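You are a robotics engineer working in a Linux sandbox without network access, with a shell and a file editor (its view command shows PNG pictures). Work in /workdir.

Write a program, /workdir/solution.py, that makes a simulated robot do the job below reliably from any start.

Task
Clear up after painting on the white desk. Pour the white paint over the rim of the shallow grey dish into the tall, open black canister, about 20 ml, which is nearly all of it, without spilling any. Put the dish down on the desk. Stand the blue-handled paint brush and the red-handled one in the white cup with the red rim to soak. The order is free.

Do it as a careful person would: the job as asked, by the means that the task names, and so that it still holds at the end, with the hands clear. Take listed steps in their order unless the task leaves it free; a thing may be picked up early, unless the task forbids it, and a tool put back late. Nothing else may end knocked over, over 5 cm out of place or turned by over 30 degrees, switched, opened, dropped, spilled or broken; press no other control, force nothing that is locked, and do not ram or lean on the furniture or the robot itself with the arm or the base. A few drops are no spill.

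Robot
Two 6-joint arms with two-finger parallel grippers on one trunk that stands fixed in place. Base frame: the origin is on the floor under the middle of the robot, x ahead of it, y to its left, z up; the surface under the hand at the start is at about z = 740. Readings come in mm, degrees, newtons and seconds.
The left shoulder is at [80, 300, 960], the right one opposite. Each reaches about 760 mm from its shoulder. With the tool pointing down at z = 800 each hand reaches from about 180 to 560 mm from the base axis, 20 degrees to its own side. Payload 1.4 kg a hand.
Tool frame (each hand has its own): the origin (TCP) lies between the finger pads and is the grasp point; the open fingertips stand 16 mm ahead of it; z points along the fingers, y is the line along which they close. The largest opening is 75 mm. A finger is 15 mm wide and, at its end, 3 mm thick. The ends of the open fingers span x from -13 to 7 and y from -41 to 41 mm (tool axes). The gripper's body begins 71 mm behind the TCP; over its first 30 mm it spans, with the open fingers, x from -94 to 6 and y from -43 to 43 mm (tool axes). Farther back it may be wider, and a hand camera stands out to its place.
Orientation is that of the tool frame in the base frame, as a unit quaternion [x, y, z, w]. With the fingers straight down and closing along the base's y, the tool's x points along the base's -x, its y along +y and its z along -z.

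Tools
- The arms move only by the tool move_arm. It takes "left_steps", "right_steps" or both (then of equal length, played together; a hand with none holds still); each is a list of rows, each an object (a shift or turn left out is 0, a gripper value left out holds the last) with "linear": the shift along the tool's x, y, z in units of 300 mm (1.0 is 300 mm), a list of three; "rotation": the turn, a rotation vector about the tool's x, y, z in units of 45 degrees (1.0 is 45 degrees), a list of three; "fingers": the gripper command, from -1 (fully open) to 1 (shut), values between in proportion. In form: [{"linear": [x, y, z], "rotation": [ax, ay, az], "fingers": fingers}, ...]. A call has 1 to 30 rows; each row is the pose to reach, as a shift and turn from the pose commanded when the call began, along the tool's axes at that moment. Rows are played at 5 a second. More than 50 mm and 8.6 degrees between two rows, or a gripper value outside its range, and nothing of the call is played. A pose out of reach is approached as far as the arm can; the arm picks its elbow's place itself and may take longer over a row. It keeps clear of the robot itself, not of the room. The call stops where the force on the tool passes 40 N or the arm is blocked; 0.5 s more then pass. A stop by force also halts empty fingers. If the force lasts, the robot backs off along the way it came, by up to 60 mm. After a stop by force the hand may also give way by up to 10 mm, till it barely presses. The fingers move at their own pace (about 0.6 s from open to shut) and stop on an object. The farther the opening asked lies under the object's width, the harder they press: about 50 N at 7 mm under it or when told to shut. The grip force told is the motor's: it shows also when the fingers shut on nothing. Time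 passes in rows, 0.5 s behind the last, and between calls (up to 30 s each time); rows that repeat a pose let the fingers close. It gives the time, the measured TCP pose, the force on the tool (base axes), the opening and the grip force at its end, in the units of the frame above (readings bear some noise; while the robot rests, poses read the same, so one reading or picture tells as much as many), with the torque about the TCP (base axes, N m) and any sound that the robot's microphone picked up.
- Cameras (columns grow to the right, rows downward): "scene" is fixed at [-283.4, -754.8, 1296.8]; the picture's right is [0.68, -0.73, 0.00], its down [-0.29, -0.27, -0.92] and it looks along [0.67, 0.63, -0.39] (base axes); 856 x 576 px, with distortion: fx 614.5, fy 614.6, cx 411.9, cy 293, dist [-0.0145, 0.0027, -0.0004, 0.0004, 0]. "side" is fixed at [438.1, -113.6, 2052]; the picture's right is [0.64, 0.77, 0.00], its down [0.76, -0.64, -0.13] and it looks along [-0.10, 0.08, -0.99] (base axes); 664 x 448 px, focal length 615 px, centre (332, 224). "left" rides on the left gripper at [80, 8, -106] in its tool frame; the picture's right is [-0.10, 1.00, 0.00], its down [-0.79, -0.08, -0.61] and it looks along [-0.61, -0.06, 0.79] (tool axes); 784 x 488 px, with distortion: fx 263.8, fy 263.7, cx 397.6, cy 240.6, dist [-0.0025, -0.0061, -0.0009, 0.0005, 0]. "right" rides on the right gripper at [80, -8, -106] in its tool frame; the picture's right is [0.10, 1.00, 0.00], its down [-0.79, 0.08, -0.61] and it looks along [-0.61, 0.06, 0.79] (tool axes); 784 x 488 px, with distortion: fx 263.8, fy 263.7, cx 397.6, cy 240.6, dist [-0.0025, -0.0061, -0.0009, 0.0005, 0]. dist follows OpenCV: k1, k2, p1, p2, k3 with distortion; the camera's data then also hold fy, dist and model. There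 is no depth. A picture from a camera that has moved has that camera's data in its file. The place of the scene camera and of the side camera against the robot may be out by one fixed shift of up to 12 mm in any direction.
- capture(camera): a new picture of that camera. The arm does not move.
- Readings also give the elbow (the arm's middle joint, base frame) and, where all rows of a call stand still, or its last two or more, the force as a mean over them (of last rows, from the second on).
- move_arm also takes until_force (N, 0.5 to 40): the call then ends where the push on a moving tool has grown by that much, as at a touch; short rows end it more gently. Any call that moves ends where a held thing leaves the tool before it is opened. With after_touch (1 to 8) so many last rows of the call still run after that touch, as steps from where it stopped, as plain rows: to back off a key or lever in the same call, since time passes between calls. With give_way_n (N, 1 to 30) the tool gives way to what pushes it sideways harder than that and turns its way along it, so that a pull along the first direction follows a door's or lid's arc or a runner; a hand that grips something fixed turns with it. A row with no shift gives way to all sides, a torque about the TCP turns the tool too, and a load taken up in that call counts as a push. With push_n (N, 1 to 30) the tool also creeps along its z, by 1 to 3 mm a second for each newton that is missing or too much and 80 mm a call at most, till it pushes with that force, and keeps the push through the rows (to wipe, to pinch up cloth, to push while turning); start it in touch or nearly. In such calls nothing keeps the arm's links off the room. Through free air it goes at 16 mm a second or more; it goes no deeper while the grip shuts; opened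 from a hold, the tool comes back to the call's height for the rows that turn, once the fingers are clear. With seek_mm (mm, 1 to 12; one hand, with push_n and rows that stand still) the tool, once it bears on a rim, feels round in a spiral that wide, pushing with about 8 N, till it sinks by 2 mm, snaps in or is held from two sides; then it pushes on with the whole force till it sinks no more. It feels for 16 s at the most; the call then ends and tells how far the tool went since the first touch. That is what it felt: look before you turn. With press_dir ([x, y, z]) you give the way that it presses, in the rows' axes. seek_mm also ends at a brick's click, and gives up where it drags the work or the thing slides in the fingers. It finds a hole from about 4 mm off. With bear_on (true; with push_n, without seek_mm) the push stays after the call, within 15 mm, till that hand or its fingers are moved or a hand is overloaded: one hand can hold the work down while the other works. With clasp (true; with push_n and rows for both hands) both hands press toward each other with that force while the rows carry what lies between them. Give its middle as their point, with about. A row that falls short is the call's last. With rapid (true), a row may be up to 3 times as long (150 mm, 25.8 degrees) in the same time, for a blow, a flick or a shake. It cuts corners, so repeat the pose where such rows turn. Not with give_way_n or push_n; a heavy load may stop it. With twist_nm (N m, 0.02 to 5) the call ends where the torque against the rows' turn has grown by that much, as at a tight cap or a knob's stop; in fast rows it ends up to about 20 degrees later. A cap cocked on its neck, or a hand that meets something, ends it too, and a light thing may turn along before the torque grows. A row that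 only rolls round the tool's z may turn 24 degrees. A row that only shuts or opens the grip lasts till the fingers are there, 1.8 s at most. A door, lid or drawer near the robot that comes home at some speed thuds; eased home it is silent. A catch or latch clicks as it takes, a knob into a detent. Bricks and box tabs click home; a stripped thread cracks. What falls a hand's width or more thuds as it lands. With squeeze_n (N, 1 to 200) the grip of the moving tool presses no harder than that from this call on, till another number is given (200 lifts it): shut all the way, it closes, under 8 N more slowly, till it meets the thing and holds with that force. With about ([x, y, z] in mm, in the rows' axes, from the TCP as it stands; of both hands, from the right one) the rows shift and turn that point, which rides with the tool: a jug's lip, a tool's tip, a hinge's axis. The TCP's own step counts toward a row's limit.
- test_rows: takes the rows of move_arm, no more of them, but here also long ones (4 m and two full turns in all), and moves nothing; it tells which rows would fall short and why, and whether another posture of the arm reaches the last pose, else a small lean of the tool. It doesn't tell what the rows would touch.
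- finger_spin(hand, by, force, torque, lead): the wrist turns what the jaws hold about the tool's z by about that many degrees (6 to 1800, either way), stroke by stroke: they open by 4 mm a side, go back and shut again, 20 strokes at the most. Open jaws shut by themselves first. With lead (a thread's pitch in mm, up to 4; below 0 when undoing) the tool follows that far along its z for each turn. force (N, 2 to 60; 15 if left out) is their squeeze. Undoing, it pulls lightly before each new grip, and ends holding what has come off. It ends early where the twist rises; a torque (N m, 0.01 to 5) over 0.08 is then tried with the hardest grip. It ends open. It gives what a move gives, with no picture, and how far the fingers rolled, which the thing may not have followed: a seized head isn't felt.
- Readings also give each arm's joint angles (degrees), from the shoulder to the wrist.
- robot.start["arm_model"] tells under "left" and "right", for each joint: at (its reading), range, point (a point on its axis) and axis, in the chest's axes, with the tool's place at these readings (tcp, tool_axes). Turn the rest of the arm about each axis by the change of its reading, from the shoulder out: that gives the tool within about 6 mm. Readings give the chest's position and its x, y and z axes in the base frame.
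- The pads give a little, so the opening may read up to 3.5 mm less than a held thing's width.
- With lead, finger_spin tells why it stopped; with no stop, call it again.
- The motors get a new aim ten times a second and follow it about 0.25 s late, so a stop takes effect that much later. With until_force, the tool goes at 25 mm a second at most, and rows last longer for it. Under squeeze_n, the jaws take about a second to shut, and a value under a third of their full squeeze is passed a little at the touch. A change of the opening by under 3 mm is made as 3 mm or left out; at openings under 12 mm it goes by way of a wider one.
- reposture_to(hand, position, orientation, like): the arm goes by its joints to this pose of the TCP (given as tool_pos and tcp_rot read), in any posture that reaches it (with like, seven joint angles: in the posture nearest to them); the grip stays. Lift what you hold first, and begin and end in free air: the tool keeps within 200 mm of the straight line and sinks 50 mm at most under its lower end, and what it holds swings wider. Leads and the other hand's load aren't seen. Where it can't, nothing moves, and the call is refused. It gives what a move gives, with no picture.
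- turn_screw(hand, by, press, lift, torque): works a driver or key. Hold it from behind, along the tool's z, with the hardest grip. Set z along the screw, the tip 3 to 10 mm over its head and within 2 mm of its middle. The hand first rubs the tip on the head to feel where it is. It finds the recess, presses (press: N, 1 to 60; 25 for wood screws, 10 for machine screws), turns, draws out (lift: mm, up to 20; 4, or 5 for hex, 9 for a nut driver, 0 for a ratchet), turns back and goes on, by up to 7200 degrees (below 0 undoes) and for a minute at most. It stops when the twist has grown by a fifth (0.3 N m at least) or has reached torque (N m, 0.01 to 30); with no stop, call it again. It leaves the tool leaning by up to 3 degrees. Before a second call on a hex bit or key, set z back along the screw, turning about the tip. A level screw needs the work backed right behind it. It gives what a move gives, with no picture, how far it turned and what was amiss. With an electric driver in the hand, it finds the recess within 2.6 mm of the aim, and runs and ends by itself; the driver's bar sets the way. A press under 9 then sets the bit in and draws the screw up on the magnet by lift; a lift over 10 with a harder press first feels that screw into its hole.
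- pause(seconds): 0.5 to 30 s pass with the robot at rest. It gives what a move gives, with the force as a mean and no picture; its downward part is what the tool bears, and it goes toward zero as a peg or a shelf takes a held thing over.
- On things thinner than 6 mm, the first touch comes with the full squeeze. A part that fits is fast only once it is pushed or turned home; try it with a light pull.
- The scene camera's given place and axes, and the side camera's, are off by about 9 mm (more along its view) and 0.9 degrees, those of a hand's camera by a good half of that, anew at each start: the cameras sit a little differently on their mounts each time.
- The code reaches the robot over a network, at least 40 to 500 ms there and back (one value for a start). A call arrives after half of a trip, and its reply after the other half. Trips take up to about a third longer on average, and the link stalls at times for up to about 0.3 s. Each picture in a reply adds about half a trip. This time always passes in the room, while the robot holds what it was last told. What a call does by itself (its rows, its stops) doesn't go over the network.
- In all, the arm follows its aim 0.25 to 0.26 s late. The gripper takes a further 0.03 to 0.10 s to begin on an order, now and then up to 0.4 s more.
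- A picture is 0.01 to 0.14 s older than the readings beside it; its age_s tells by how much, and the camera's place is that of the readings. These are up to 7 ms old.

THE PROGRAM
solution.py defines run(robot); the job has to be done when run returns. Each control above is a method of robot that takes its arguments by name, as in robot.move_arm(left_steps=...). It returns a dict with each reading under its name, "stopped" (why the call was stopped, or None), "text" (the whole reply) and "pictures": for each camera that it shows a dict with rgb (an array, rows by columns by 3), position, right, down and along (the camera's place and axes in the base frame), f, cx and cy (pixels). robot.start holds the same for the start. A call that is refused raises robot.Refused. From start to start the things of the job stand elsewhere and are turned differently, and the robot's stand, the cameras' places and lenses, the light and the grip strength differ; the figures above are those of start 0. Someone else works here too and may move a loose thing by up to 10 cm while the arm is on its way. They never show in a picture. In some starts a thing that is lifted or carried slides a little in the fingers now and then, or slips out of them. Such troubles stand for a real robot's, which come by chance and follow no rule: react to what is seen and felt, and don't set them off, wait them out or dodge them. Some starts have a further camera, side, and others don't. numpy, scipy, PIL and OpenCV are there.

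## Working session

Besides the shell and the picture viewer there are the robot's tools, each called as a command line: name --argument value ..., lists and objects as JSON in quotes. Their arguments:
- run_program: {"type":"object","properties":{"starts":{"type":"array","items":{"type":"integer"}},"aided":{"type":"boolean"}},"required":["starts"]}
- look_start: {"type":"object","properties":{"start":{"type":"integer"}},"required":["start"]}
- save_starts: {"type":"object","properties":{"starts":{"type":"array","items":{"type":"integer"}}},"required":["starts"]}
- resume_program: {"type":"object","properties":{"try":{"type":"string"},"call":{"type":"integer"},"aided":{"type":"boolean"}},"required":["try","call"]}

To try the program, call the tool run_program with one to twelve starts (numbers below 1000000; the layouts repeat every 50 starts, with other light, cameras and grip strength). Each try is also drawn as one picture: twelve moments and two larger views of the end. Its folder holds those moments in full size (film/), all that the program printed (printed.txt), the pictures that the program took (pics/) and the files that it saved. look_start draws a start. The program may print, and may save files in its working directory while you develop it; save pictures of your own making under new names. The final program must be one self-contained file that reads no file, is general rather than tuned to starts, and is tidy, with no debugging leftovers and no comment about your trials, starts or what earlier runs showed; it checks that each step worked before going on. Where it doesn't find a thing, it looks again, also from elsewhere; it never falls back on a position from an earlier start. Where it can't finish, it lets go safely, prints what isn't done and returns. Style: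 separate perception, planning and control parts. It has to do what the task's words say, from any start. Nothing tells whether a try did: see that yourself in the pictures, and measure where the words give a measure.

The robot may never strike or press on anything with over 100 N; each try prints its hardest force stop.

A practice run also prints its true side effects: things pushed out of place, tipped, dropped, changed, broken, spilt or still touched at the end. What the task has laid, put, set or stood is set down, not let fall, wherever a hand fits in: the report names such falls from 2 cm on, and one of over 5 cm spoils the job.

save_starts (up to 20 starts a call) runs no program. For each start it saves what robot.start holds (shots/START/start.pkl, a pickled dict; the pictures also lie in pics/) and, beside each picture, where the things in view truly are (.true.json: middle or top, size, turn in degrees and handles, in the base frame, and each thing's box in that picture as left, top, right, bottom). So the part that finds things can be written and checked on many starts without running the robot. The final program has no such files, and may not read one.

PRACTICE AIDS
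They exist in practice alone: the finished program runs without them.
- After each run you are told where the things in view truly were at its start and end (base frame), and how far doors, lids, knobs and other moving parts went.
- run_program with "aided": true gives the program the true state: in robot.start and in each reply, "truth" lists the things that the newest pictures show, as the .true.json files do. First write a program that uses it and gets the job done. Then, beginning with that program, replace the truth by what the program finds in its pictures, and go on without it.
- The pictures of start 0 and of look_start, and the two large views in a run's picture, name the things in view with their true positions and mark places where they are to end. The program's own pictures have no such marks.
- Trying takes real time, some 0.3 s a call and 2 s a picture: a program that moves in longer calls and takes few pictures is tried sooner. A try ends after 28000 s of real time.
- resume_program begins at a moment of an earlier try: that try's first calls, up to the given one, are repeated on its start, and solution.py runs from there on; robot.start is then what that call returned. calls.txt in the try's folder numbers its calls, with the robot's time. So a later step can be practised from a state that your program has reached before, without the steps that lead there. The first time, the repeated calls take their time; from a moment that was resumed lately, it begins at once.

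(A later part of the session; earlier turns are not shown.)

run_program --starts '[315,316,317,318,322,323,324,325,326,327,328,330]'

```text
start 315: the program ran to its end; ended at 287 s after 173 calls; force stops 0; side effects: none; picture: runs/027_start315/film.png
truly, at the start (base frame, mm): mixing dish middle [462.0, 140.0, 748.0], turned -5.0 degrees; canister middle [627.0, 264.0, 820.0], turned 31.0 degrees; white hobby desk top [510.0, 50.0, 740.0], turned -180.0 degrees; paint brush middle [451.0, -169.0, 743.0], turned 180.0 degrees; rinsing cup middle [583.0, 30.0, 783.0], turned -104.0 degrees; paint brush middle [531.0, -189.0, 743.0], turned -180.0 degrees; canister lid middle [430.0, 320.0, 751.0], turned -180.0 degrees; paper sheet middle [450.0, 508.0, 862.0], its own corners [[631.0, 525.0, 862.0], [374.0, 673.0, 861.0], [269.0, 491.0, 859.0], [526.0, 344.0, 851.0]], 100% lying open; soda bottle middle [545.0, -465.0, 852.0], turned -165.0 degrees; lid middle [545.0, -465.0, 959.0], turned -165.0 degrees; bag clip middle [587.0, -340.0, 749.0], turned 165.0 degrees; bag clip jaw middle [585.0, -352.0, 749.0], turned to -0.0 degrees (shut 0.0, open 32.0); shoe box lid middle [504.0, 524.0, 861.0], turned to -0.0 degrees (shut 0.0, open 125.0); shoe box middle [504.0, 524.0, 799.0], turned -180.0 degrees; paper note middle [664.0, -287.0, 741.0], its own corners [[707.0, -242.0, 740.0], [608.0, -259.0, 740.0], [621.0, -333.0, 740.0], [720.0, -315.0, 740.0]], 100% lying open; model tower middle [670.0, -400.0, 759.0], turned -180.0 degrees
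truly, at the end (base frame, mm): mixing dish middle [461.0, 138.0, 748.0], turned -11.0 degrees; canister middle [627.0, 264.0, 820.0], turned 31.0 degrees; white hobby desk top [510.0, 50.0, 740.0], turned -180.0 degrees; paint brush middle [606.0, 39.0, 817.0], turned -100.0 degrees; rinsing cup middle [583.0, 30.0, 783.0], turned -103.0 degrees; paint brush middle [599.0, 51.0, 818.0], turned 173.0 degrees; lid middle [545.0, -465.0, 959.0], turned -165.0 degrees; paper sheet middle [450.0, 508.0, 862.0], its own corners [[631.0, 525.0, 862.0], [374.0, 673.0, 861.0], [269.0, 491.0, 859.0], [526.0, 344.0, 851.0]], 100% lying open; canister lid middle [430.0, 320.0, 751.0], turned -180.0 degrees; shoe box lid middle [504.0, 524.0, 861.0], turned to -0.0 degrees (shut 0.0, open 125.0); soda bottle middle [545.0, -465.0, 852.0], turned -165.0 degrees; shoe box middle [504.0, 524.0, 799.0], turned -180.0 degrees; bag clip jaw middle [585.0, -352.0, 749.0], turned to -0.0 degrees (shut 0.0, open 32.0); bag clip middle [587.0, -340.0, 749.0], turned 165.0 degrees; glue cap middle [656.0, -100.0, 928.0], turned -162.0 degrees; printer nozzle heat knob middle [628.0, -535.0, 791.0], turned to 0.0 degrees (shut 0.0, open 280.0)
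truly, parts that move: bag clip jaw turns from 0 (shut) to 32 (open) degrees: -0 at the start, -0 to -0 on the way, -0 at the end; shoe box lid turns from 0 (shut) to 125 (open) degrees: -0 at the start, -0 to -0 on the way, -0 at the end; printer nozzle heat knob turns from 0 (shut) to 280 (open) degrees: 0 at the start, 0 to 0 on the way, 0 at the end; printer power switch turns from 0 (shut) to 44 (open) degrees: -0 at the start, -0 to -0 on the way, -0 at the end
calls 173 t 287.1 cpu 28

start 316: the program ran to its end; ended at 278 s after 167 calls; force stops 0; side effects: none; picture: runs/027_start316/film.png
truly, at the start (base frame, mm): mixing dish middle [447.0, 102.0, 748.0], turned 123.0 degrees; canister middle [644.0, 240.0, 820.0], turned -126.0 degrees; white hobby desk top [510.0, 50.0, 740.0], turned -180.0 degrees; paint brush middle [451.0, -169.0, 743.0], turned 180.0 degrees; rinsing cup middle [597.0, 104.0, 783.0], turned 163.0 degrees; paint brush middle [531.0, -189.0, 743.0], turned -180.0 degrees; canister lid middle [430.0, 320.0, 751.0], turned -180.0 degrees; paper sheet middle [450.0, 508.0, 862.0], its own corners [[631.0, 525.0, 862.0], [374.0, 673.0, 861.0], [269.0, 491.0, 859.0], [526.0, 344.0, 851.0]], 100% lying open; soda bottle middle [545.0, -465.0, 852.0], turned -165.0 degrees; lid middle [545.0, -465.0, 959.0], turned -165.0 degrees; bag clip jaw middle [585.0, -352.0, 749.0], turned to -0.0 degrees (shut 0.0, open 32.0); bag clip middle [587.0, -340.0, 749.0], turned 165.0 degrees; shoe box lid middle [504.0, 524.0, 861.0], turned to -0.0 degrees (shut 0.0, open 125.0); shoe box middle [504.0, 524.0, 799.0], turned -180.0 degrees; paper note middle [664.0, -287.0, 741.0], its own corners [[707.0, -242.0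, 740.0], [608.0, -259.0, 740.0], [621.0, -333.0, 740.0], [720.0, -315.0, 740.0]], 100% lying open; model tower middle [670.0, -400.0, 759.0], turned -180.0 degrees
truly, at the end (base frame, mm): mixing dish middle [450.0, 100.0, 748.0], turned 116.0 degrees; canister middle [644.0, 240.0, 820.0], turned -126.0 degrees; white hobby desk top [510.0, 50.0, 740.0], turned -180.0 degrees; paint brush middle [620.0, 112.0, 817.0], turned -126.0 degrees; rinsing cup middle [597.0, 104.0, 783.0], turned 163.0 degrees; paint brush middle [617.0, 119.0, 817.0], turned 160.0 degrees; lid middle [545.0, -465.0, 959.0], turned -165.0 degrees; paper sheet middle [450.0, 508.0, 862.0], its own corners [[631.0, 525.0, 862.0], [374.0, 673.0, 861.0], [269.0, 491.0, 859.0], [526.0, 344.0, 851.0]], 100% lying open; canister lid middle [430.0, 320.0, 751.0], turned -180.0 degrees; shoe box lid middle [504.0, 524.0, 861.0], turned to -0.0 degrees (shut 0.0, open 125.0); soda bottle middle [545.0, -465.0, 852.0], turned -165.0 degrees; shoe box middle [504.0, 524.0, 799.0], turned -180.0 degrees; bag clip jaw middle [585.0, -352.0, 749.0], turned to -0.0 degrees (shut 0.0, open 32.0); bag clip middle [587.0, -340.0, 749.0], turned 165.0 degrees; glue cap middle [656.0, -100.0, 928.0], turned -162.0 degrees; printer nozzle heat knob middle [628.0, -535.0, 791.0], turned to 0.0 degrees (shut 0.0, open 280.0)
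truly, parts that move: bag clip jaw turns from 0 (shut) to 32 (open) degrees: -0 at the start, -0 to -0 on the way, -0 at the end; shoe box lid turns from 0 (shut) to 125 (open) degrees: -0 at the start, -0 to -0 on the way, -0 at the end; printer nozzle heat knob turns from 0 (shut) to 280 (open) degrees: 0 at the start, 0 to 0 on the way, 0 at the end
calls 167 t 277.8 cpu 28

start 317: the program ran to its end; ended at 323 s after 168 calls; force stops 0; side effects: none; picture: runs/027_start317/film.png
truly, at the start (base frame, mm): mixing dish middle [490.0, 104.0, 748.0], turned -16.0 degrees; canister middle [550.0, 230.0, 820.0], turned 180.0 degrees; white hobby desk top [510.0, 0.0, 740.0], turned -180.0 degrees; paint brush middle [451.0, -219.0, 743.0], turned 180.0 degrees; rinsing cup middle [623.0, 91.0, 783.0], turned 165.0 degrees; paint brush middle [531.0, -239.0, 743.0], turned -180.0 degrees; canister lid middle [430.0, 270.0, 751.0], turned -180.0 degrees; paper sheet middle [450.0, 458.0, 862.0], its own corners [[631.0, 475.0, 862.0], [374.0, 623.0, 861.0], [269.0, 441.0, 859.0], [526.0, 294.0, 851.0]], 100% lying open; shoe box lid middle [504.0, 474.0, 861.0], turned to -0.0 degrees (shut 0.0, open 125.0); shoe box middle [504.0, 474.0, 799.0], turned -180.0 degrees; bag clip middle [587.0, -390.0, 749.0], turned 165.0 degrees; bag clip jaw middle [585.0, -402.0, 749.0], turned to -0.0 degrees (shut 0.0, open 32.0); soda bottle middle [545.0, -515.0, 852.0], turned -165.0 degrees; lid middle [545.0, -515.0, 959.0], turned -165.0 degrees; glue cap middle [656.0, -150.0, 928.0], turned -162.0 degrees; glue bottle middle [656.0, -150.0, 826.0], turned -162.0 degrees
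truly, at the end (base frame, mm): mixing dish middle [493.0, 104.0, 748.0], turned -9.0 degrees; canister middle [550.0, 230.0, 820.0], turned -180.0 degrees; white hobby desk top [510.0, 0.0, 740.0], turned -180.0 degrees; paint brush middle [634.0, 113.0, 817.0], turned 139.0 degrees; rinsing cup middle [623.0, 91.0, 783.0], turned 165.0 degrees; paint brush middle [624.0, 117.0, 818.0], turned 148.0 degrees; paper sheet middle [450.0, 458.0, 862.0], its own corners [[631.0, 475.0, 862.0], [374.0, 623.0, 861.0], [269.0, 441.0, 859.0], [526.0, 294.0, 851.0]], 100% lying open; shoe box lid middle [504.0, 474.0, 861.0], turned to -0.0 degrees (shut 0.0, open 125.0); lid middle [545.0, -515.0, 959.0], turned -165.0 degrees; canister lid middle [430.0, 270.0, 751.0], turned -180.0 degrees; shoe box middle [504.0, 474.0, 799.0], turned -180.0 degrees; soda bottle middle [545.0, -515.0, 852.0], turned -165.0 degrees; bag clip middle [587.0, -390.0, 749.0], turned 165.0 degrees; bag clip jaw middle [585.0, -402.0, 749.0], turned to -0.0 degrees (shut 0.0, open 32.0); glue cap middle [656.0, -150.0, 928.0], turned -162.0 degrees; glue bottle middle [656.0, -150.0, 826.0], turned -162.0 degrees
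truly, parts that move: shoe box lid turns from 0 (shut) to 125 (open) degrees: -0 at the start, -0 to -0 on the way, -0 at the end; bag clip jaw turns from 0 (shut) to 32 (open) degrees: -0 at the start, -0 to -0 on the way, -0 at the end; printer nozzle heat knob turns from 0 (shut) to 280 (open) degrees: 0 at the start, 0 to 0 on the way, 0 at the end; printer power switch turns from 0 (shut) to 44 (open) degrees: -0 at the start, -0 to -0 on the way, -0 at the end
calls 168 t 323.3 cpu 29

start 318: the program ran to its end; ended at 309 s after 168 calls; force stops 0; side effects: none; picture: runs/027_start318/film.png
truly, at the start (base frame, mm): mixing dish middle [409.0, 105.0, 748.0], turned -23.0 degrees; canister middle [656.0, 166.0, 820.0], turned -174.0 degrees; white hobby desk top [510.0, 0.0, 740.0], turned -180.0 degrees; paint brush middle [451.0, -219.0, 743.0], turned 180.0 degrees; rinsing cup middle [606.0, -32.0, 783.0], turned -158.0 degrees; paint brush middle [531.0, -239.0, 743.0], turned -180.0 degrees; canister lid middle [430.0, 270.0, 751.0], turned -180.0 degrees; paper sheet middle [450.0, 458.0, 862.0], its own corners [[631.0, 475.0, 862.0], [374.0, 623.0, 861.0], [269.0, 441.0, 859.0], [526.0, 294.0, 851.0]], 100% lying open; shoe box lid middle [504.0, 474.0, 861.0], turned to -0.0 degrees (shut 0.0, open 125.0); shoe box middle [504.0, 474.0, 799.0], turned -180.0 degrees; bag clip middle [587.0, -390.0, 749.0], turned 165.0 degrees; bag clip jaw middle [585.0, -402.0, 749.0], turned to -0.0 degrees (shut 0.0, open 32.0); soda bottle middle [545.0, -515.0, 852.0], turned -165.0 degrees; lid middle [545.0, -515.0, 959.0], turned -165.0 degrees; glue cap middle [656.0, -150.0, 928.0], turned -162.0 degrees; paper note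 middle [664.0, -337.0, 741.0], its own corners [[707.0, -292.0, 740.0], [608.0, -309.0, 740.0], [621.0, -383.0, 740.0], [720.0, -365.0, 740.0]], 100% lying open
truly, at the end (base frame, mm): mixing dish middle [411.0, 101.0, 748.0], turned -29.0 degrees; canister middle [656.0, 166.0, 820.0], turned -174.0 degrees; white hobby desk top [510.0, 0.0, 740.0], turned -180.0 degrees; paint brush middle [628.0, -22.0, 817.0], turned -81.0 degrees; rinsing cup middle [606.0, -32.0, 783.0], turned -158.0 degrees; paint brush middle [633.0, -36.0, 820.0], turned 100.0 degrees; paper sheet middle [450.0, 458.0, 862.0], its own corners [[631.0, 475.0, 862.0], [374.0, 623.0, 861.0], [269.0, 441.0, 859.0], [526.0, 294.0, 851.0]], 100% lying open; shoe box lid middle [504.0, 474.0, 861.0], turned to -0.0 degrees (shut 0.0, open 125.0); lid middle [545.0, -515.0, 959.0], turned -165.0 degrees; canister lid middle [430.0, 270.0, 751.0], turned -180.0 degrees; shoe box middle [504.0, 474.0, 799.0], turned -180.0 degrees; soda bottle middle [545.0, -515.0, 852.0], turned -165.0 degrees; bag clip jaw middle [585.0, -402.0, 749.0], turned to -0.0 degrees (shut 0.0, open 32.0); bag clip middle [587.0, -390.0, 749.0], turned 165.0 degrees; glue cap middle [656.0, -150.0, 928.0], turned -162.0 degrees; glue bottle middle [656.0, -150.0, 826.0], turned -162.0 degrees
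truly, parts that move: shoe box lid turns from 0 (shut) to 125 (open) degrees: -0 at the start, -0 to -0 on the way, -0 at the end; bag clip jaw turns from 0 (shut) to 32 (open) degrees: -0 at the start, -0 to -0 on the way, -0 at the end; printer nozzle heat knob turns from 0 (shut) to 280 (open) degrees: 0 at the start, 0 to 0 on the way, 0 at the end
calls 168 t 308.4 cpu 29

start 322: the program ran to its end; ended at 274 s after 168 calls; force stops 0; side effects: none; picture: runs/027_start322/film.png
truly, at the start (base frame, mm): mixing dish middle [428.0, 55.0, 748.0], turned -166.0 degrees; canister middle [568.0, 37.0, 820.0], turned 104.0 degrees; white hobby desk top [510.0, -50.0, 740.0], turned -180.0 degrees; paint brush middle [451.0, -269.0, 743.0], turned 180.0 degrees; rinsing cup middle [601.0, -107.0, 783.0], turned 99.0 degrees; paint brush middle [531.0, -289.0, 743.0], turned -180.0 degrees; paper sheet middle [450.0, 408.0, 862.0], its own corners [[631.0, 425.0, 862.0], [374.0, 573.0, 861.0], [269.0, 391.0, 859.0], [526.0, 244.0, 851.0]], 100% lying open; canister lid middle [430.0, 220.0, 751.0], turned -180.0 degrees; shoe box lid middle [504.0, 424.0, 861.0], turned to -0.0 degrees (shut 0.0, open 125.0); shoe box middle [504.0, 424.0, 799.0], turned -180.0 degrees; bag clip middle [587.0, -440.0, 749.0], turned 165.0 degrees; bag clip jaw middle [585.0, -452.0, 749.0], turned to -0.0 degrees (shut 0.0, open 32.0); glue cap middle [656.0, -200.0, 928.0], turned -162.0 degrees; glue bottle middle [656.0, -200.0, 826.0], turned -162.0 degrees; soda bottle middle [545.0, -565.0, 852.0], turned -165.0 degrees; lid middle [545.0, -565.0, 959.0], turned -165.0 degrees
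truly, at the end (base frame, mm): mixing dish middle [428.0, 53.0, 748.0], turned -175.0 degrees; canister middle [568.0, 37.0, 820.0], turned 104.0 degrees; white hobby desk top [510.0, -50.0, 740.0], turned -180.0 degrees; paint brush middle [616.0, -88.0, 817.0], turned 129.0 degrees; rinsing cup middle [601.0, -107.0, 783.0], turned 99.0 degrees; paint brush middle [626.0, -96.0, 820.0], turned 102.0 degrees; paper sheet middle [450.0, 408.0, 862.0], its own corners [[631.0, 425.0, 862.0], [374.0, 573.0, 861.0], [269.0, 391.0, 859.0], [526.0, 244.0, 851.0]], 100% lying open; shoe box lid middle [504.0, 424.0, 861.0], turned to -0.0 degrees (shut 0.0, open 125.0); canister lid middle [430.0, 220.0, 751.0], turned -180.0 degrees; shoe box middle [504.0, 424.0, 799.0], turned -180.0 degrees; lid middle [545.0, -565.0, 959.0], turned -165.0 degrees; glue cap middle [656.0, -200.0, 928.0], turned -162.0 degrees; soda bottle middle [545.0, -565.0, 852.0], turned -165.0 degrees; bag clip middle [587.0, -440.0, 749.0], turned 165.0 degrees; bag clip jaw middle [585.0, -452.0, 749.0], turned to -0.0 degrees (shut 0.0, open 32.0); glue bottle middle [656.0, -200.0, 826.0], turned -162.0 degrees
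truly, parts that move: shoe box lid turns from 0 (shut) to 125 (open) degrees: -0 at the start, -0 to -0 on the way, -0 at the end; bag clip jaw turns from 0 (shut) to 32 (open) degrees: -0 at the start, -0 to -0 on the way, -0 at the end
calls 168 t 273.5 cpu 29

start 323: the program ran to its end; ended at 311 s after 168 calls; force stops 0; side effects: none; picture: runs/027_start323/film.png
truly, at the start (base frame, mm): mixing dish middle [465.0, 138.0, 748.0], turned 177.0 degrees; canister middle [596.0, 220.0, 820.0], turned 125.0 degrees; white hobby desk top [510.0, 0.0, 740.0], turned -180.0 degrees; paint brush middle [451.0, -219.0, 743.0], turned 180.0 degrees; rinsing cup middle [655.0, -23.0, 783.0], turned -147.0 degrees; paint brush middle [531.0, -239.0, 743.0], turned -180.0 degrees; canister lid middle [430.0, 270.0, 751.0], turned -180.0 degrees; paper sheet middle [450.0, 458.0, 862.0], its own corners [[631.0, 475.0, 862.0], [374.0, 623.0, 861.0], [269.0, 441.0, 859.0], [526.0, 294.0, 851.0]], 100% lying open; shoe box lid middle [504.0, 474.0, 861.0], turned to -0.0 degrees (shut 0.0, open 125.0); shoe box middle [504.0, 474.0, 799.0], turned -180.0 degrees; bag clip middle [587.0, -390.0, 749.0], turned 165.0 degrees; bag clip jaw middle [585.0, -402.0, 749.0], turned to -0.0 degrees (shut 0.0, open 32.0); soda bottle middle [545.0, -515.0, 852.0], turned -165.0 degrees; lid middle [545.0, -515.0, 959.0], turned -165.0 degrees; glue cap middle [656.0, -150.0, 928.0], turned -162.0 degrees; glue bottle middle [656.0, -150.0, 826.0], turned -162.0 degrees
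truly, at the end (base frame, mm): mixing dish middle [467.0, 137.0, 748.0], turned -177.0 degrees; canister middle [596.0, 220.0, 820.0], turned 125.0 degrees; white hobby desk top [510.0, 0.0, 740.0], turned -180.0 degrees; paint brush middle [676.0, -9.0, 817.0], turned 16.0 degrees; rinsing cup middle [655.0, -23.0, 783.0], turned -147.0 degrees; paint brush middle [679.0, -17.0, 817.0], turned 141.0 degrees; paper sheet middle [450.0, 458.0, 862.0], its own corners [[631.0, 475.0, 862.0], [374.0, 623.0, 861.0], [269.0, 441.0, 859.0], [526.0, 294.0, 851.0]], 100% lying open; shoe box lid middle [504.0, 474.0, 861.0], turned to -0.0 degrees (shut 0.0, open 125.0); lid middle [545.0, -515.0, 959.0], turned -165.0 degrees; canister lid middle [430.0, 270.0, 751.0], turned -180.0 degrees; shoe box middle [504.0, 474.0, 799.0], turned -180.0 degrees; soda bottle middle [545.0, -515.0, 852.0], turned -165.0 degrees; bag clip jaw middle [585.0, -402.0, 749.0], turned to -0.0 degrees (shut 0.0, open 32.0); bag clip middle [587.0, -390.0, 749.0], turned 165.0 degrees; glue cap middle [656.0, -150.0, 928.0], turned -162.0 degrees; glue bottle middle [656.0, -150.0, 826.0], turned -162.0 degrees
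truly, parts that move: shoe box lid turns from 0 (shut) to 125 (open) degrees: -0 at the start, -0 to -0 on the way, -0 at the end; bag clip jaw turns from 0 (shut) to 32 (open) degrees: -0 at the start, -0 to -0 on the way, -0 at the end; printer nozzle heat knob turns from 0 (shut) to 280 (open) degrees: 0 at the start, 0 to 0 on the way, 0 at the end; printer power switch turns from 0 (shut) to 44 (open) degrees: -0 at the start, -0 to -0 on the way, -0 at the end
calls 168 t 311.3 cpu 29

start 324: the program ran to its end; ended at 331 s after 163 calls; force stops 0; side effects: none; picture: runs/027_start324/film.png
truly, at the start (base frame, mm): mixing dish middle [416.0, 145.0, 748.0], turned -92.0 degrees; canister middle [606.0, 199.0, 820.0], turned 151.0 degrees; white hobby desk top [510.0, 0.0, 740.0], turned -180.0 degrees; paint brush middle [451.0, -219.0, 743.0], turned 180.0 degrees; rinsing cup middle [595.0, 14.0, 783.0], turned 107.0 degrees; paint brush middle [531.0, -239.0, 743.0], turned -180.0 degrees; canister lid middle [430.0, 270.0, 751.0], turned -180.0 degrees; paper sheet middle [450.0, 458.0, 862.0], its own corners [[631.0, 475.0, 862.0], [374.0, 623.0, 861.0], [269.0, 441.0, 859.0], [526.0, 294.0, 851.0]], 100% lying open; shoe box lid middle [504.0, 474.0, 861.0], turned to -0.0 degrees (shut 0.0, open 125.0); shoe box middle [504.0, 474.0, 799.0], turned -180.0 degrees; bag clip middle [587.0, -390.0, 749.0], turned 165.0 degrees; bag clip jaw middle [585.0, -402.0, 749.0], turned to -0.0 degrees (shut 0.0, open 32.0); soda bottle middle [545.0, -515.0, 852.0], turned -165.0 degrees; lid middle [545.0, -515.0, 959.0], turned -165.0 degrees; glue cap middle [656.0, -150.0, 928.0], turned -162.0 degrees; paper note middle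 [664.0, -337.0, 741.0], its own corners [[707.0, -292.0, 740.0], [608.0, -309.0, 740.0], [621.0, -383.0, 740.0], [720.0, -365.0, 740.0]], 100% lying open
truly, at the end (base frame, mm): mixing dish middle [418.0, 147.0, 748.0], turned -81.0 degrees; canister middle [606.0, 199.0, 820.0], turned 151.0 degrees; white hobby desk top [510.0, 0.0, 740.0], turned -180.0 degrees; paint brush middle [617.0, 25.0, 817.0], turned 141.0 degrees; rinsing cup middle [595.0, 14.0, 783.0], turned 107.0 degrees; paint brush middle [613.0, 32.0, 818.0], turned 140.0 degrees; paper sheet middle [450.0, 458.0, 862.0], its own corners [[631.0, 475.0, 862.0], [374.0, 623.0, 861.0], [269.0, 441.0, 859.0], [526.0, 294.0, 851.0]], 100% lying open; shoe box lid middle [504.0, 474.0, 861.0], turned to -0.0 degrees (shut 0.0, open 125.0); lid middle [545.0, -515.0, 959.0], turned -165.0 degrees; canister lid middle [430.0, 270.0, 751.0], turned -180.0 degrees; shoe box middle [504.0, 474.0, 799.0], turned -180.0 degrees; soda bottle middle [545.0, -515.0, 852.0], turned -165.0 degrees; bag clip middle [587.0, -390.0, 749.0], turned 165.0 degrees; bag clip jaw middle [585.0, -402.0, 749.0], turned to -0.0 degrees (shut 0.0, open 32.0); glue cap middle [656.0, -150.0, 928.0], turned -162.0 degrees; glue bottle middle [656.0, -150.0, 826.0], turned -162.0 degrees
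truly, parts that move: shoe box lid turns from 0 (shut) to 125 (open) degrees: -0 at the start, -0 to -0 on the way, -0 at the end; bag clip jaw turns from 0 (shut) to 32 (open) degrees: -0 at the start, -0 to -0 on the way, -0 at the end; printer nozzle heat knob turns from 0 (shut) to 280 (open) degrees: 0 at the start, 0 to 0 on the way, 0 at the end
calls 163 t 331.1 cpu 29

start 325: the program ran to its end; ended at 287 s after 168 calls; force stops 0; side effects: none; picture: runs/027_start325/film.png
truly, at the start (base frame, mm): mixing dish middle [432.0, -33.0, 748.0], turned -2.0 degrees; canister middle [536.0, 157.0, 820.0], turned -168.0 degrees; white hobby desk top [460.0, -50.0, 740.0], turned -180.0 degrees; paint brush middle [401.0, -269.0, 743.0], turned 180.0 degrees; rinsing cup middle [580.0, -72.0, 783.0], turned 86.0 degrees; paint brush middle [481.0, -289.0, 743.0], turned -180.0 degrees; paper sheet middle [400.0, 408.0, 862.0], its own corners [[581.0, 425.0, 862.0], [324.0, 573.0, 861.0], [219.0, 391.0, 859.0], [476.0, 244.0, 851.0]], 100% lying open; shoe box lid middle [454.0, 424.0, 861.0], turned to -0.0 degrees (shut 0.0, open 125.0); canister lid middle [380.0, 220.0, 751.0], turned -180.0 degrees; shoe box middle [454.0, 424.0, 799.0], turned -180.0 degrees; glue cap middle [606.0, -200.0, 928.0], turned -162.0 degrees; glue bottle middle [606.0, -200.0, 826.0], turned -162.0 degrees; bag clip middle [537.0, -440.0, 749.0], turned 165.0 degrees; bag clip jaw middle [535.0, -452.0, 749.0], turned to -0.0 degrees (shut 0.0, open 32.0); paper note middle [614.0, -387.0, 741.0], its own corners [[657.0, -342.0, 740.0], [558.0, -359.0, 740.0], [571.0, -433.0, 740.0], [670.0, -415.0, 740.0]], 100% lying open; soda bottle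 middle [495.0, -565.0, 852.0], turned -165.0 degrees
truly, at the end (base frame, mm): mixing dish middle [433.0, -36.0, 748.0], turned -6.0 degrees; canister middle [536.0, 157.0, 820.0], turned -168.0 degrees; white hobby desk top [460.0, -50.0, 740.0], turned -180.0 degrees; paint brush middle [600.0, -57.0, 817.0], turned 42.0 degrees; rinsing cup middle [580.0, -72.0, 783.0], turned 86.0 degrees; paint brush middle [605.0, -68.0, 817.0], turned -169.0 degrees; paper sheet middle [400.0, 408.0, 862.0], its own corners [[581.0, 425.0, 862.0], [324.0, 573.0, 861.0], [219.0, 391.0, 859.0], [476.0, 244.0, 851.0]], 100% lying open; shoe box lid middle [454.0, 424.0, 861.0], turned to -0.0 degrees (shut 0.0, open 125.0); shoe box middle [454.0, 424.0, 799.0], turned -180.0 degrees; lid middle [495.0, -565.0, 959.0], turned -165.0 degrees; canister lid middle [380.0, 220.0, 751.0], turned -180.0 degrees; glue cap middle [606.0, -200.0, 928.0], turned -162.0 degrees; soda bottle middle [495.0, -565.0, 852.0], turned -165.0 degrees; bag clip middle [537.0, -440.0, 749.0], turned 165.0 degrees; bag clip jaw middle [535.0, -452.0, 749.0], turned to -0.0 degrees (shut 0.0, open 32.0); glue bottle middle [606.0, -200.0, 826.0], turned -162.0 degrees
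truly, parts that move: shoe box lid turns from 0 (shut) to 125 (open) degrees: -0 at the start, -0 to -0 on the way, -0 at the end; bag clip jaw turns from 0 (shut) to 32 (open) degrees: -0 at the start, -0 to -0 on the way, -0 at the end
calls 168 t 286.6 cpu 30

start 326: the program ran to its end; ended at 283 s after 167 calls; force stops 0; side effects: none; picture: runs/027_start326/film.png
truly, at the start (base frame, mm): mixing dish middle [433.0, -29.0, 748.0], turned 125.0 degrees; canister middle [557.0, 143.0, 820.0], turned -22.0 degrees; white hobby desk top [460.0, -50.0, 740.0], turned -180.0 degrees; paint brush middle [401.0, -269.0, 743.0], turned 180.0 degrees; rinsing cup middle [584.0, -82.0, 783.0], turned -159.0 degrees; paint brush middle [481.0, -289.0, 743.0], turned -180.0 degrees; paper sheet middle [400.0, 408.0, 862.0], its own corners [[581.0, 425.0, 862.0], [324.0, 573.0, 861.0], [219.0, 391.0, 859.0], [476.0, 244.0, 851.0]], 100% lying open; shoe box lid middle [454.0, 424.0, 861.0], turned to -0.0 degrees (shut 0.0, open 125.0); canister lid middle [380.0, 220.0, 751.0], turned -180.0 degrees; shoe box middle [454.0, 424.0, 799.0], turned -180.0 degrees; glue cap middle [606.0, -200.0, 928.0], turned -162.0 degrees; bag clip middle [537.0, -440.0, 749.0], turned 165.0 degrees; glue bottle middle [606.0, -200.0, 826.0], turned -162.0 degrees; bag clip jaw middle [535.0, -452.0, 749.0], turned to -0.0 degrees (shut 0.0, open 32.0); paper note middle [614.0, -387.0, 741.0], its own corners [[657.0, -342.0, 740.0], [558.0, -359.0, 740.0], [571.0, -433.0, 740.0], [670.0, -415.0, 740.0]], 100% lying open; soda bottle middle [495.0, -565.0, 852.0], turned -165.0 degrees
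truly, at the end (base frame, mm): mixing dish middle [434.0, -31.0, 748.0], turned 123.0 degrees; canister middle [557.0, 143.0, 820.0], turned -22.0 degrees; white hobby desk top [460.0, -50.0, 740.0], turned -180.0 degrees; paint brush middle [608.0, -77.0, 817.0], turned -104.0 degrees; rinsing cup middle [584.0, -82.0, 783.0], turned -159.0 degrees; paint brush middle [606.0, -69.0, 818.0], turned 145.0 degrees; paper sheet middle [400.0, 408.0, 862.0], its own corners [[581.0, 425.0, 862.0], [324.0, 573.0, 861.0], [219.0, 391.0, 859.0], [476.0, 244.0, 851.0]], 100% lying open; shoe box lid middle [454.0, 424.0, 861.0], turned to -0.0 degrees (shut 0.0, open 125.0); lid middle [495.0, -565.0, 959.0], turned -165.0 degrees; shoe box middle [454.0, 424.0, 799.0], turned -180.0 degrees; canister lid middle [380.0, 220.0, 751.0], turned -180.0 degrees; glue cap middle [606.0, -200.0, 928.0], turned -162.0 degrees; soda bottle middle [495.0, -565.0, 852.0], turned -165.0 degrees; bag clip middle [537.0, -440.0, 749.0], turned 165.0 degrees; bag clip jaw middle [535.0, -452.0, 749.0], turned to -0.0 degrees (shut 0.0, open 32.0); glue bottle middle [606.0, -200.0, 826.0], turned -162.0 degrees
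truly, parts that move: shoe box lid turns from 0 (shut) to 125 (open) degrees: -0 at the start, -0 to -0 on the way, -0 at the end; bag clip jaw turns from 0 (shut) to 32 (open) degrees: -0 at the start, -0 to -0 on the way, -0 at the end
calls 167 t 282.9 cpu 30

start 327: the program ran to its end; ended at 323 s after 165 calls; force stops 0; side effects: none; picture: runs/027_start327/film.png
truly, at the start (base frame, mm): mixing dish middle [399.0, -78.0, 748.0], turned 2.0 degrees; canister middle [581.0, 176.0, 820.0], turned -9.0 degrees; white hobby desk top [510.0, -50.0, 740.0], turned -180.0 degrees; paint brush middle [451.0, -269.0, 743.0], turned 180.0 degrees; rinsing cup middle [541.0, 48.0, 783.0], turned -31.0 degrees; paint brush middle [531.0, -289.0, 743.0], turned -180.0 degrees; paper sheet middle [450.0, 408.0, 862.0], its own corners [[631.0, 425.0, 862.0], [374.0, 573.0, 861.0], [269.0, 391.0, 859.0], [526.0, 244.0, 851.0]], 100% lying open; canister lid middle [430.0, 220.0, 751.0], turned -180.0 degrees; shoe box lid middle [504.0, 424.0, 861.0], turned to -0.0 degrees (shut 0.0, open 125.0); shoe box middle [504.0, 424.0, 799.0], turned -180.0 degrees; bag clip middle [587.0, -440.0, 749.0], turned 165.0 degrees; bag clip jaw middle [585.0, -452.0, 749.0], turned to -0.0 degrees (shut 0.0, open 32.0); glue cap middle [656.0, -200.0, 928.0], turned -162.0 degrees; glue bottle middle [656.0, -200.0, 826.0], turned -162.0 degrees; soda bottle middle [545.0, -565.0, 852.0], turned -165.0 degrees; lid middle [545.0, -565.0, 959.0], turned -165.0 degrees
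truly, at the end (base frame, mm): mixing dish middle [401.0, -81.0, 748.0], turned -1.0 degrees; canister middle [581.0, 176.0, 820.0], turned -9.0 degrees; white hobby desk top [510.0, -50.0, 740.0], turned -180.0 degrees; paint brush middle [555.0, 68.0, 817.0], turned -8.0 degrees; rinsing cup middle [541.0, 48.0, 783.0], turned -31.0 degrees; paint brush middle [564.0, 58.0, 818.0], turned 144.0 degrees; paper sheet middle [450.0, 408.0, 862.0], its own corners [[631.0, 425.0, 862.0], [374.0, 573.0, 861.0], [269.0, 391.0, 859.0], [526.0, 244.0, 851.0]], 100% lying open; shoe box lid middle [504.0, 424.0, 861.0], turned to -0.0 degrees (shut 0.0, open 125.0); canister lid middle [430.0, 220.0, 751.0], turned -180.0 degrees; shoe box middle [504.0, 424.0, 799.0], turned -180.0 degrees; lid middle [545.0, -565.0, 959.0], turned -165.0 degrees; glue cap middle [656.0, -200.0, 928.0], turned -162.0 degrees; soda bottle middle [545.0, -565.0, 852.0], turned -165.0 degrees; bag clip middle [587.0, -440.0, 749.0], turned 165.0 degrees; bag clip jaw middle [585.0, -452.0, 749.0], turned to -0.0 degrees (shut 0.0, open 32.0); glue bottle middle [656.0, -200.0, 826.0], turned -162.0 degrees
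truly, parts that move: shoe box lid turns from 0 (shut) to 125 (open) degrees: -0 at the start, -0 to -0 on the way, -0 at the end; bag clip jaw turns from 0 (shut) to 32 (open) degrees: -0 at the start, -0 to -0 on the way, -0 at the end
calls 165 t 322.4 cpu 30

start 328: the program ran to its end; ended at 329 s after 165 calls; force stops 0; side effects: none; picture: runs/027_start328/film.png
truly, at the start (base frame, mm): mixing dish middle [461.0, -36.0, 748.0], turned 107.0 degrees; canister middle [601.0, 148.0, 820.0], turned 11.0 degrees; white hobby desk top [560.0, -50.0, 740.0], turned -180.0 degrees; paint brush middle [501.0, -269.0, 743.0], turned 180.0 degrees; rinsing cup middle [652.0, 7.0, 783.0], turned 60.0 degrees; paint brush middle [581.0, -289.0, 743.0], turned -180.0 degrees; paper sheet middle [500.0, 408.0, 862.0], its own corners [[681.0, 425.0, 862.0], [424.0, 573.0, 861.0], [319.0, 391.0, 859.0], [576.0, 244.0, 851.0]], 100% lying open; canister lid middle [480.0, 220.0, 751.0], turned -180.0 degrees; shoe box lid middle [554.0, 424.0, 861.0], turned to -0.0 degrees (shut 0.0, open 125.0); shoe box middle [554.0, 424.0, 799.0], turned -180.0 degrees; bag clip middle [637.0, -440.0, 749.0], turned 165.0 degrees; bag clip jaw middle [635.0, -452.0, 749.0], turned to -0.0 degrees (shut 0.0, open 32.0); glue cap middle [706.0, -200.0, 928.0], turned -162.0 degrees; glue bottle middle [706.0, -200.0, 826.0], turned -162.0 degrees; soda bottle middle [595.0, -565.0, 852.0], turned -165.0 degrees; lid middle [595.0, -565.0, 959.0], turned -165.0 degrees
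truly, at the end (base frame, mm): mixing dish middle [464.0, -38.0, 748.0], turned 107.0 degrees; canister middle [601.0, 148.0, 820.0], turned 11.0 degrees; white hobby desk top [560.0, -50.0, 740.0], turned -180.0 degrees; paint brush middle [677.0, 10.0, 817.0], turned -63.0 degrees; rinsing cup middle [652.0, 7.0, 783.0], turned 60.0 degrees; paint brush middle [672.0, 22.0, 818.0], turned 162.0 degrees; paper sheet middle [500.0, 408.0, 862.0], its own corners [[681.0, 425.0, 862.0], [424.0, 573.0, 861.0], [319.0, 391.0, 859.0], [576.0, 244.0, 851.0]], 100% lying open; shoe box lid middle [554.0, 424.0, 861.0], turned to -0.0 degrees (shut 0.0, open 125.0); canister lid middle [480.0, 220.0, 751.0], turned -180.0 degrees; shoe box middle [554.0, 424.0, 799.0], turned -180.0 degrees; lid middle [595.0, -565.0, 959.0], turned -165.0 degrees; soda bottle middle [595.0, -565.0, 852.0], turned -165.0 degrees; glue cap middle [706.0, -200.0, 928.0], turned -162.0 degrees; bag clip middle [637.0, -440.0, 749.0], turned 165.0 degrees; bag clip jaw middle [635.0, -452.0, 749.0], turned to -0.0 degrees (shut 0.0, open 32.0); glue bottle middle [706.0, -200.0, 826.0], turned -162.0 degrees
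truly, parts that move: shoe box lid turns from 0 (shut) to 125 (open) degrees: -0 at the start, -0 to -0 on the way, -0 at the end; bag clip jaw turns from 0 (shut) to 32 (open) degrees: -0 at the start, -0 to -0 on the way, -0 at the end
calls 165 t 328.9 cpu 28

start 330: the program ran to its end; ended at 302 s after 168 calls; force stops 0; side effects: none; picture: runs/027_start330/film.png
truly, at the start (base frame, mm): mixing dish middle [421.0, 164.0, 748.0], turned 151.0 degrees; canister middle [636.0, 248.0, 820.0], turned -45.0 degrees; white hobby desk top [510.0, 50.0, 740.0], turned -180.0 degrees; paint brush middle [451.0, -169.0, 743.0], turned 180.0 degrees; rinsing cup middle [617.0, 120.0, 783.0], turned 61.0 degrees; paint brush middle [531.0, -189.0, 743.0], turned -180.0 degrees; canister lid middle [430.0, 320.0, 751.0], turned -180.0 degrees; paper sheet middle [450.0, 508.0, 862.0], its own corners [[631.0, 525.0, 862.0], [374.0, 673.0, 861.0], [269.0, 491.0, 859.0], [526.0, 344.0, 851.0]], 100% lying open; soda bottle middle [545.0, -465.0, 852.0], turned -165.0 degrees; lid middle [545.0, -465.0, 959.0], turned -165.0 degrees; bag clip middle [587.0, -340.0, 749.0], turned 165.0 degrees; bag clip jaw middle [585.0, -352.0, 749.0], turned to -0.0 degrees (shut 0.0, open 32.0); shoe box lid middle [504.0, 524.0, 861.0], turned to -0.0 degrees (shut 0.0, open 125.0); shoe box middle [504.0, 524.0, 799.0], turned -180.0 degrees; paper note middle [664.0, -287.0, 741.0], its own corners [[707.0, -242.0, 740.0], [608.0, -259.0, 740.0], [621.0, -333.0, 740.0], [720.0, -315.0, 740.0]], 100% lying open; model tower middle [670.0, -400.0, 759.0], turned -180.0 degrees
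truly, at the end (base frame, mm): mixing dish middle [422.0, 163.0, 748.0], turned 142.0 degrees; canister middle [636.0, 248.0, 820.0], turned -45.0 degrees; white hobby desk top [510.0, 50.0, 740.0], turned -180.0 degrees; paint brush middle [607.0, 144.0, 818.0], turned 164.0 degrees; rinsing cup middle [617.0, 120.0, 783.0], turned 61.0 degrees; paint brush middle [630.0, 99.0, 817.0], turned -179.0 degrees; lid middle [545.0, -465.0, 959.0], turned -165.0 degrees; paper sheet middle [450.0, 508.0, 862.0], its own corners [[631.0, 525.0, 862.0], [374.0, 673.0, 861.0], [269.0, 491.0, 859.0], [526.0, 344.0, 851.0]], 100% lying open; canister lid middle [430.0, 320.0, 751.0], turned -180.0 degrees; shoe box lid middle [504.0, 524.0, 861.0], turned to -0.0 degrees (shut 0.0, open 125.0); soda bottle middle [545.0, -465.0, 852.0], turned -165.0 degrees; shoe box middle [504.0, 524.0, 799.0], turned -180.0 degrees; bag clip jaw middle [585.0, -352.0, 749.0], turned to -0.0 degrees (shut 0.0, open 32.0); bag clip middle [587.0, -340.0, 749.0], turned 165.0 degrees; glue cap middle [656.0, -100.0, 928.0], turned -162.0 degrees; printer nozzle heat knob middle [628.0, -535.0, 791.0], turned to 0.0 degrees (shut 0.0, open 280.0)
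truly, parts that move: bag clip jaw turns from 0 (shut) to 32 (open) degrees: -0 at the start, -0 to -0 on the way, -0 at the end; shoe box lid turns from 0 (shut) to 125 (open) degrees: -0 at the start, -0 to -0 on the way, -0 at the end; printer nozzle heat knob turns from 0 (shut) to 280 (open) degrees: 0 at the start, 0 to 0 on the way, 0 at the end; printer power switch turns from 0 (shut) to 44 (open) degrees: -0 at the start, -0 to -0 on the way, -0 at the end
calls 168 t 301.4 cpu 28
```

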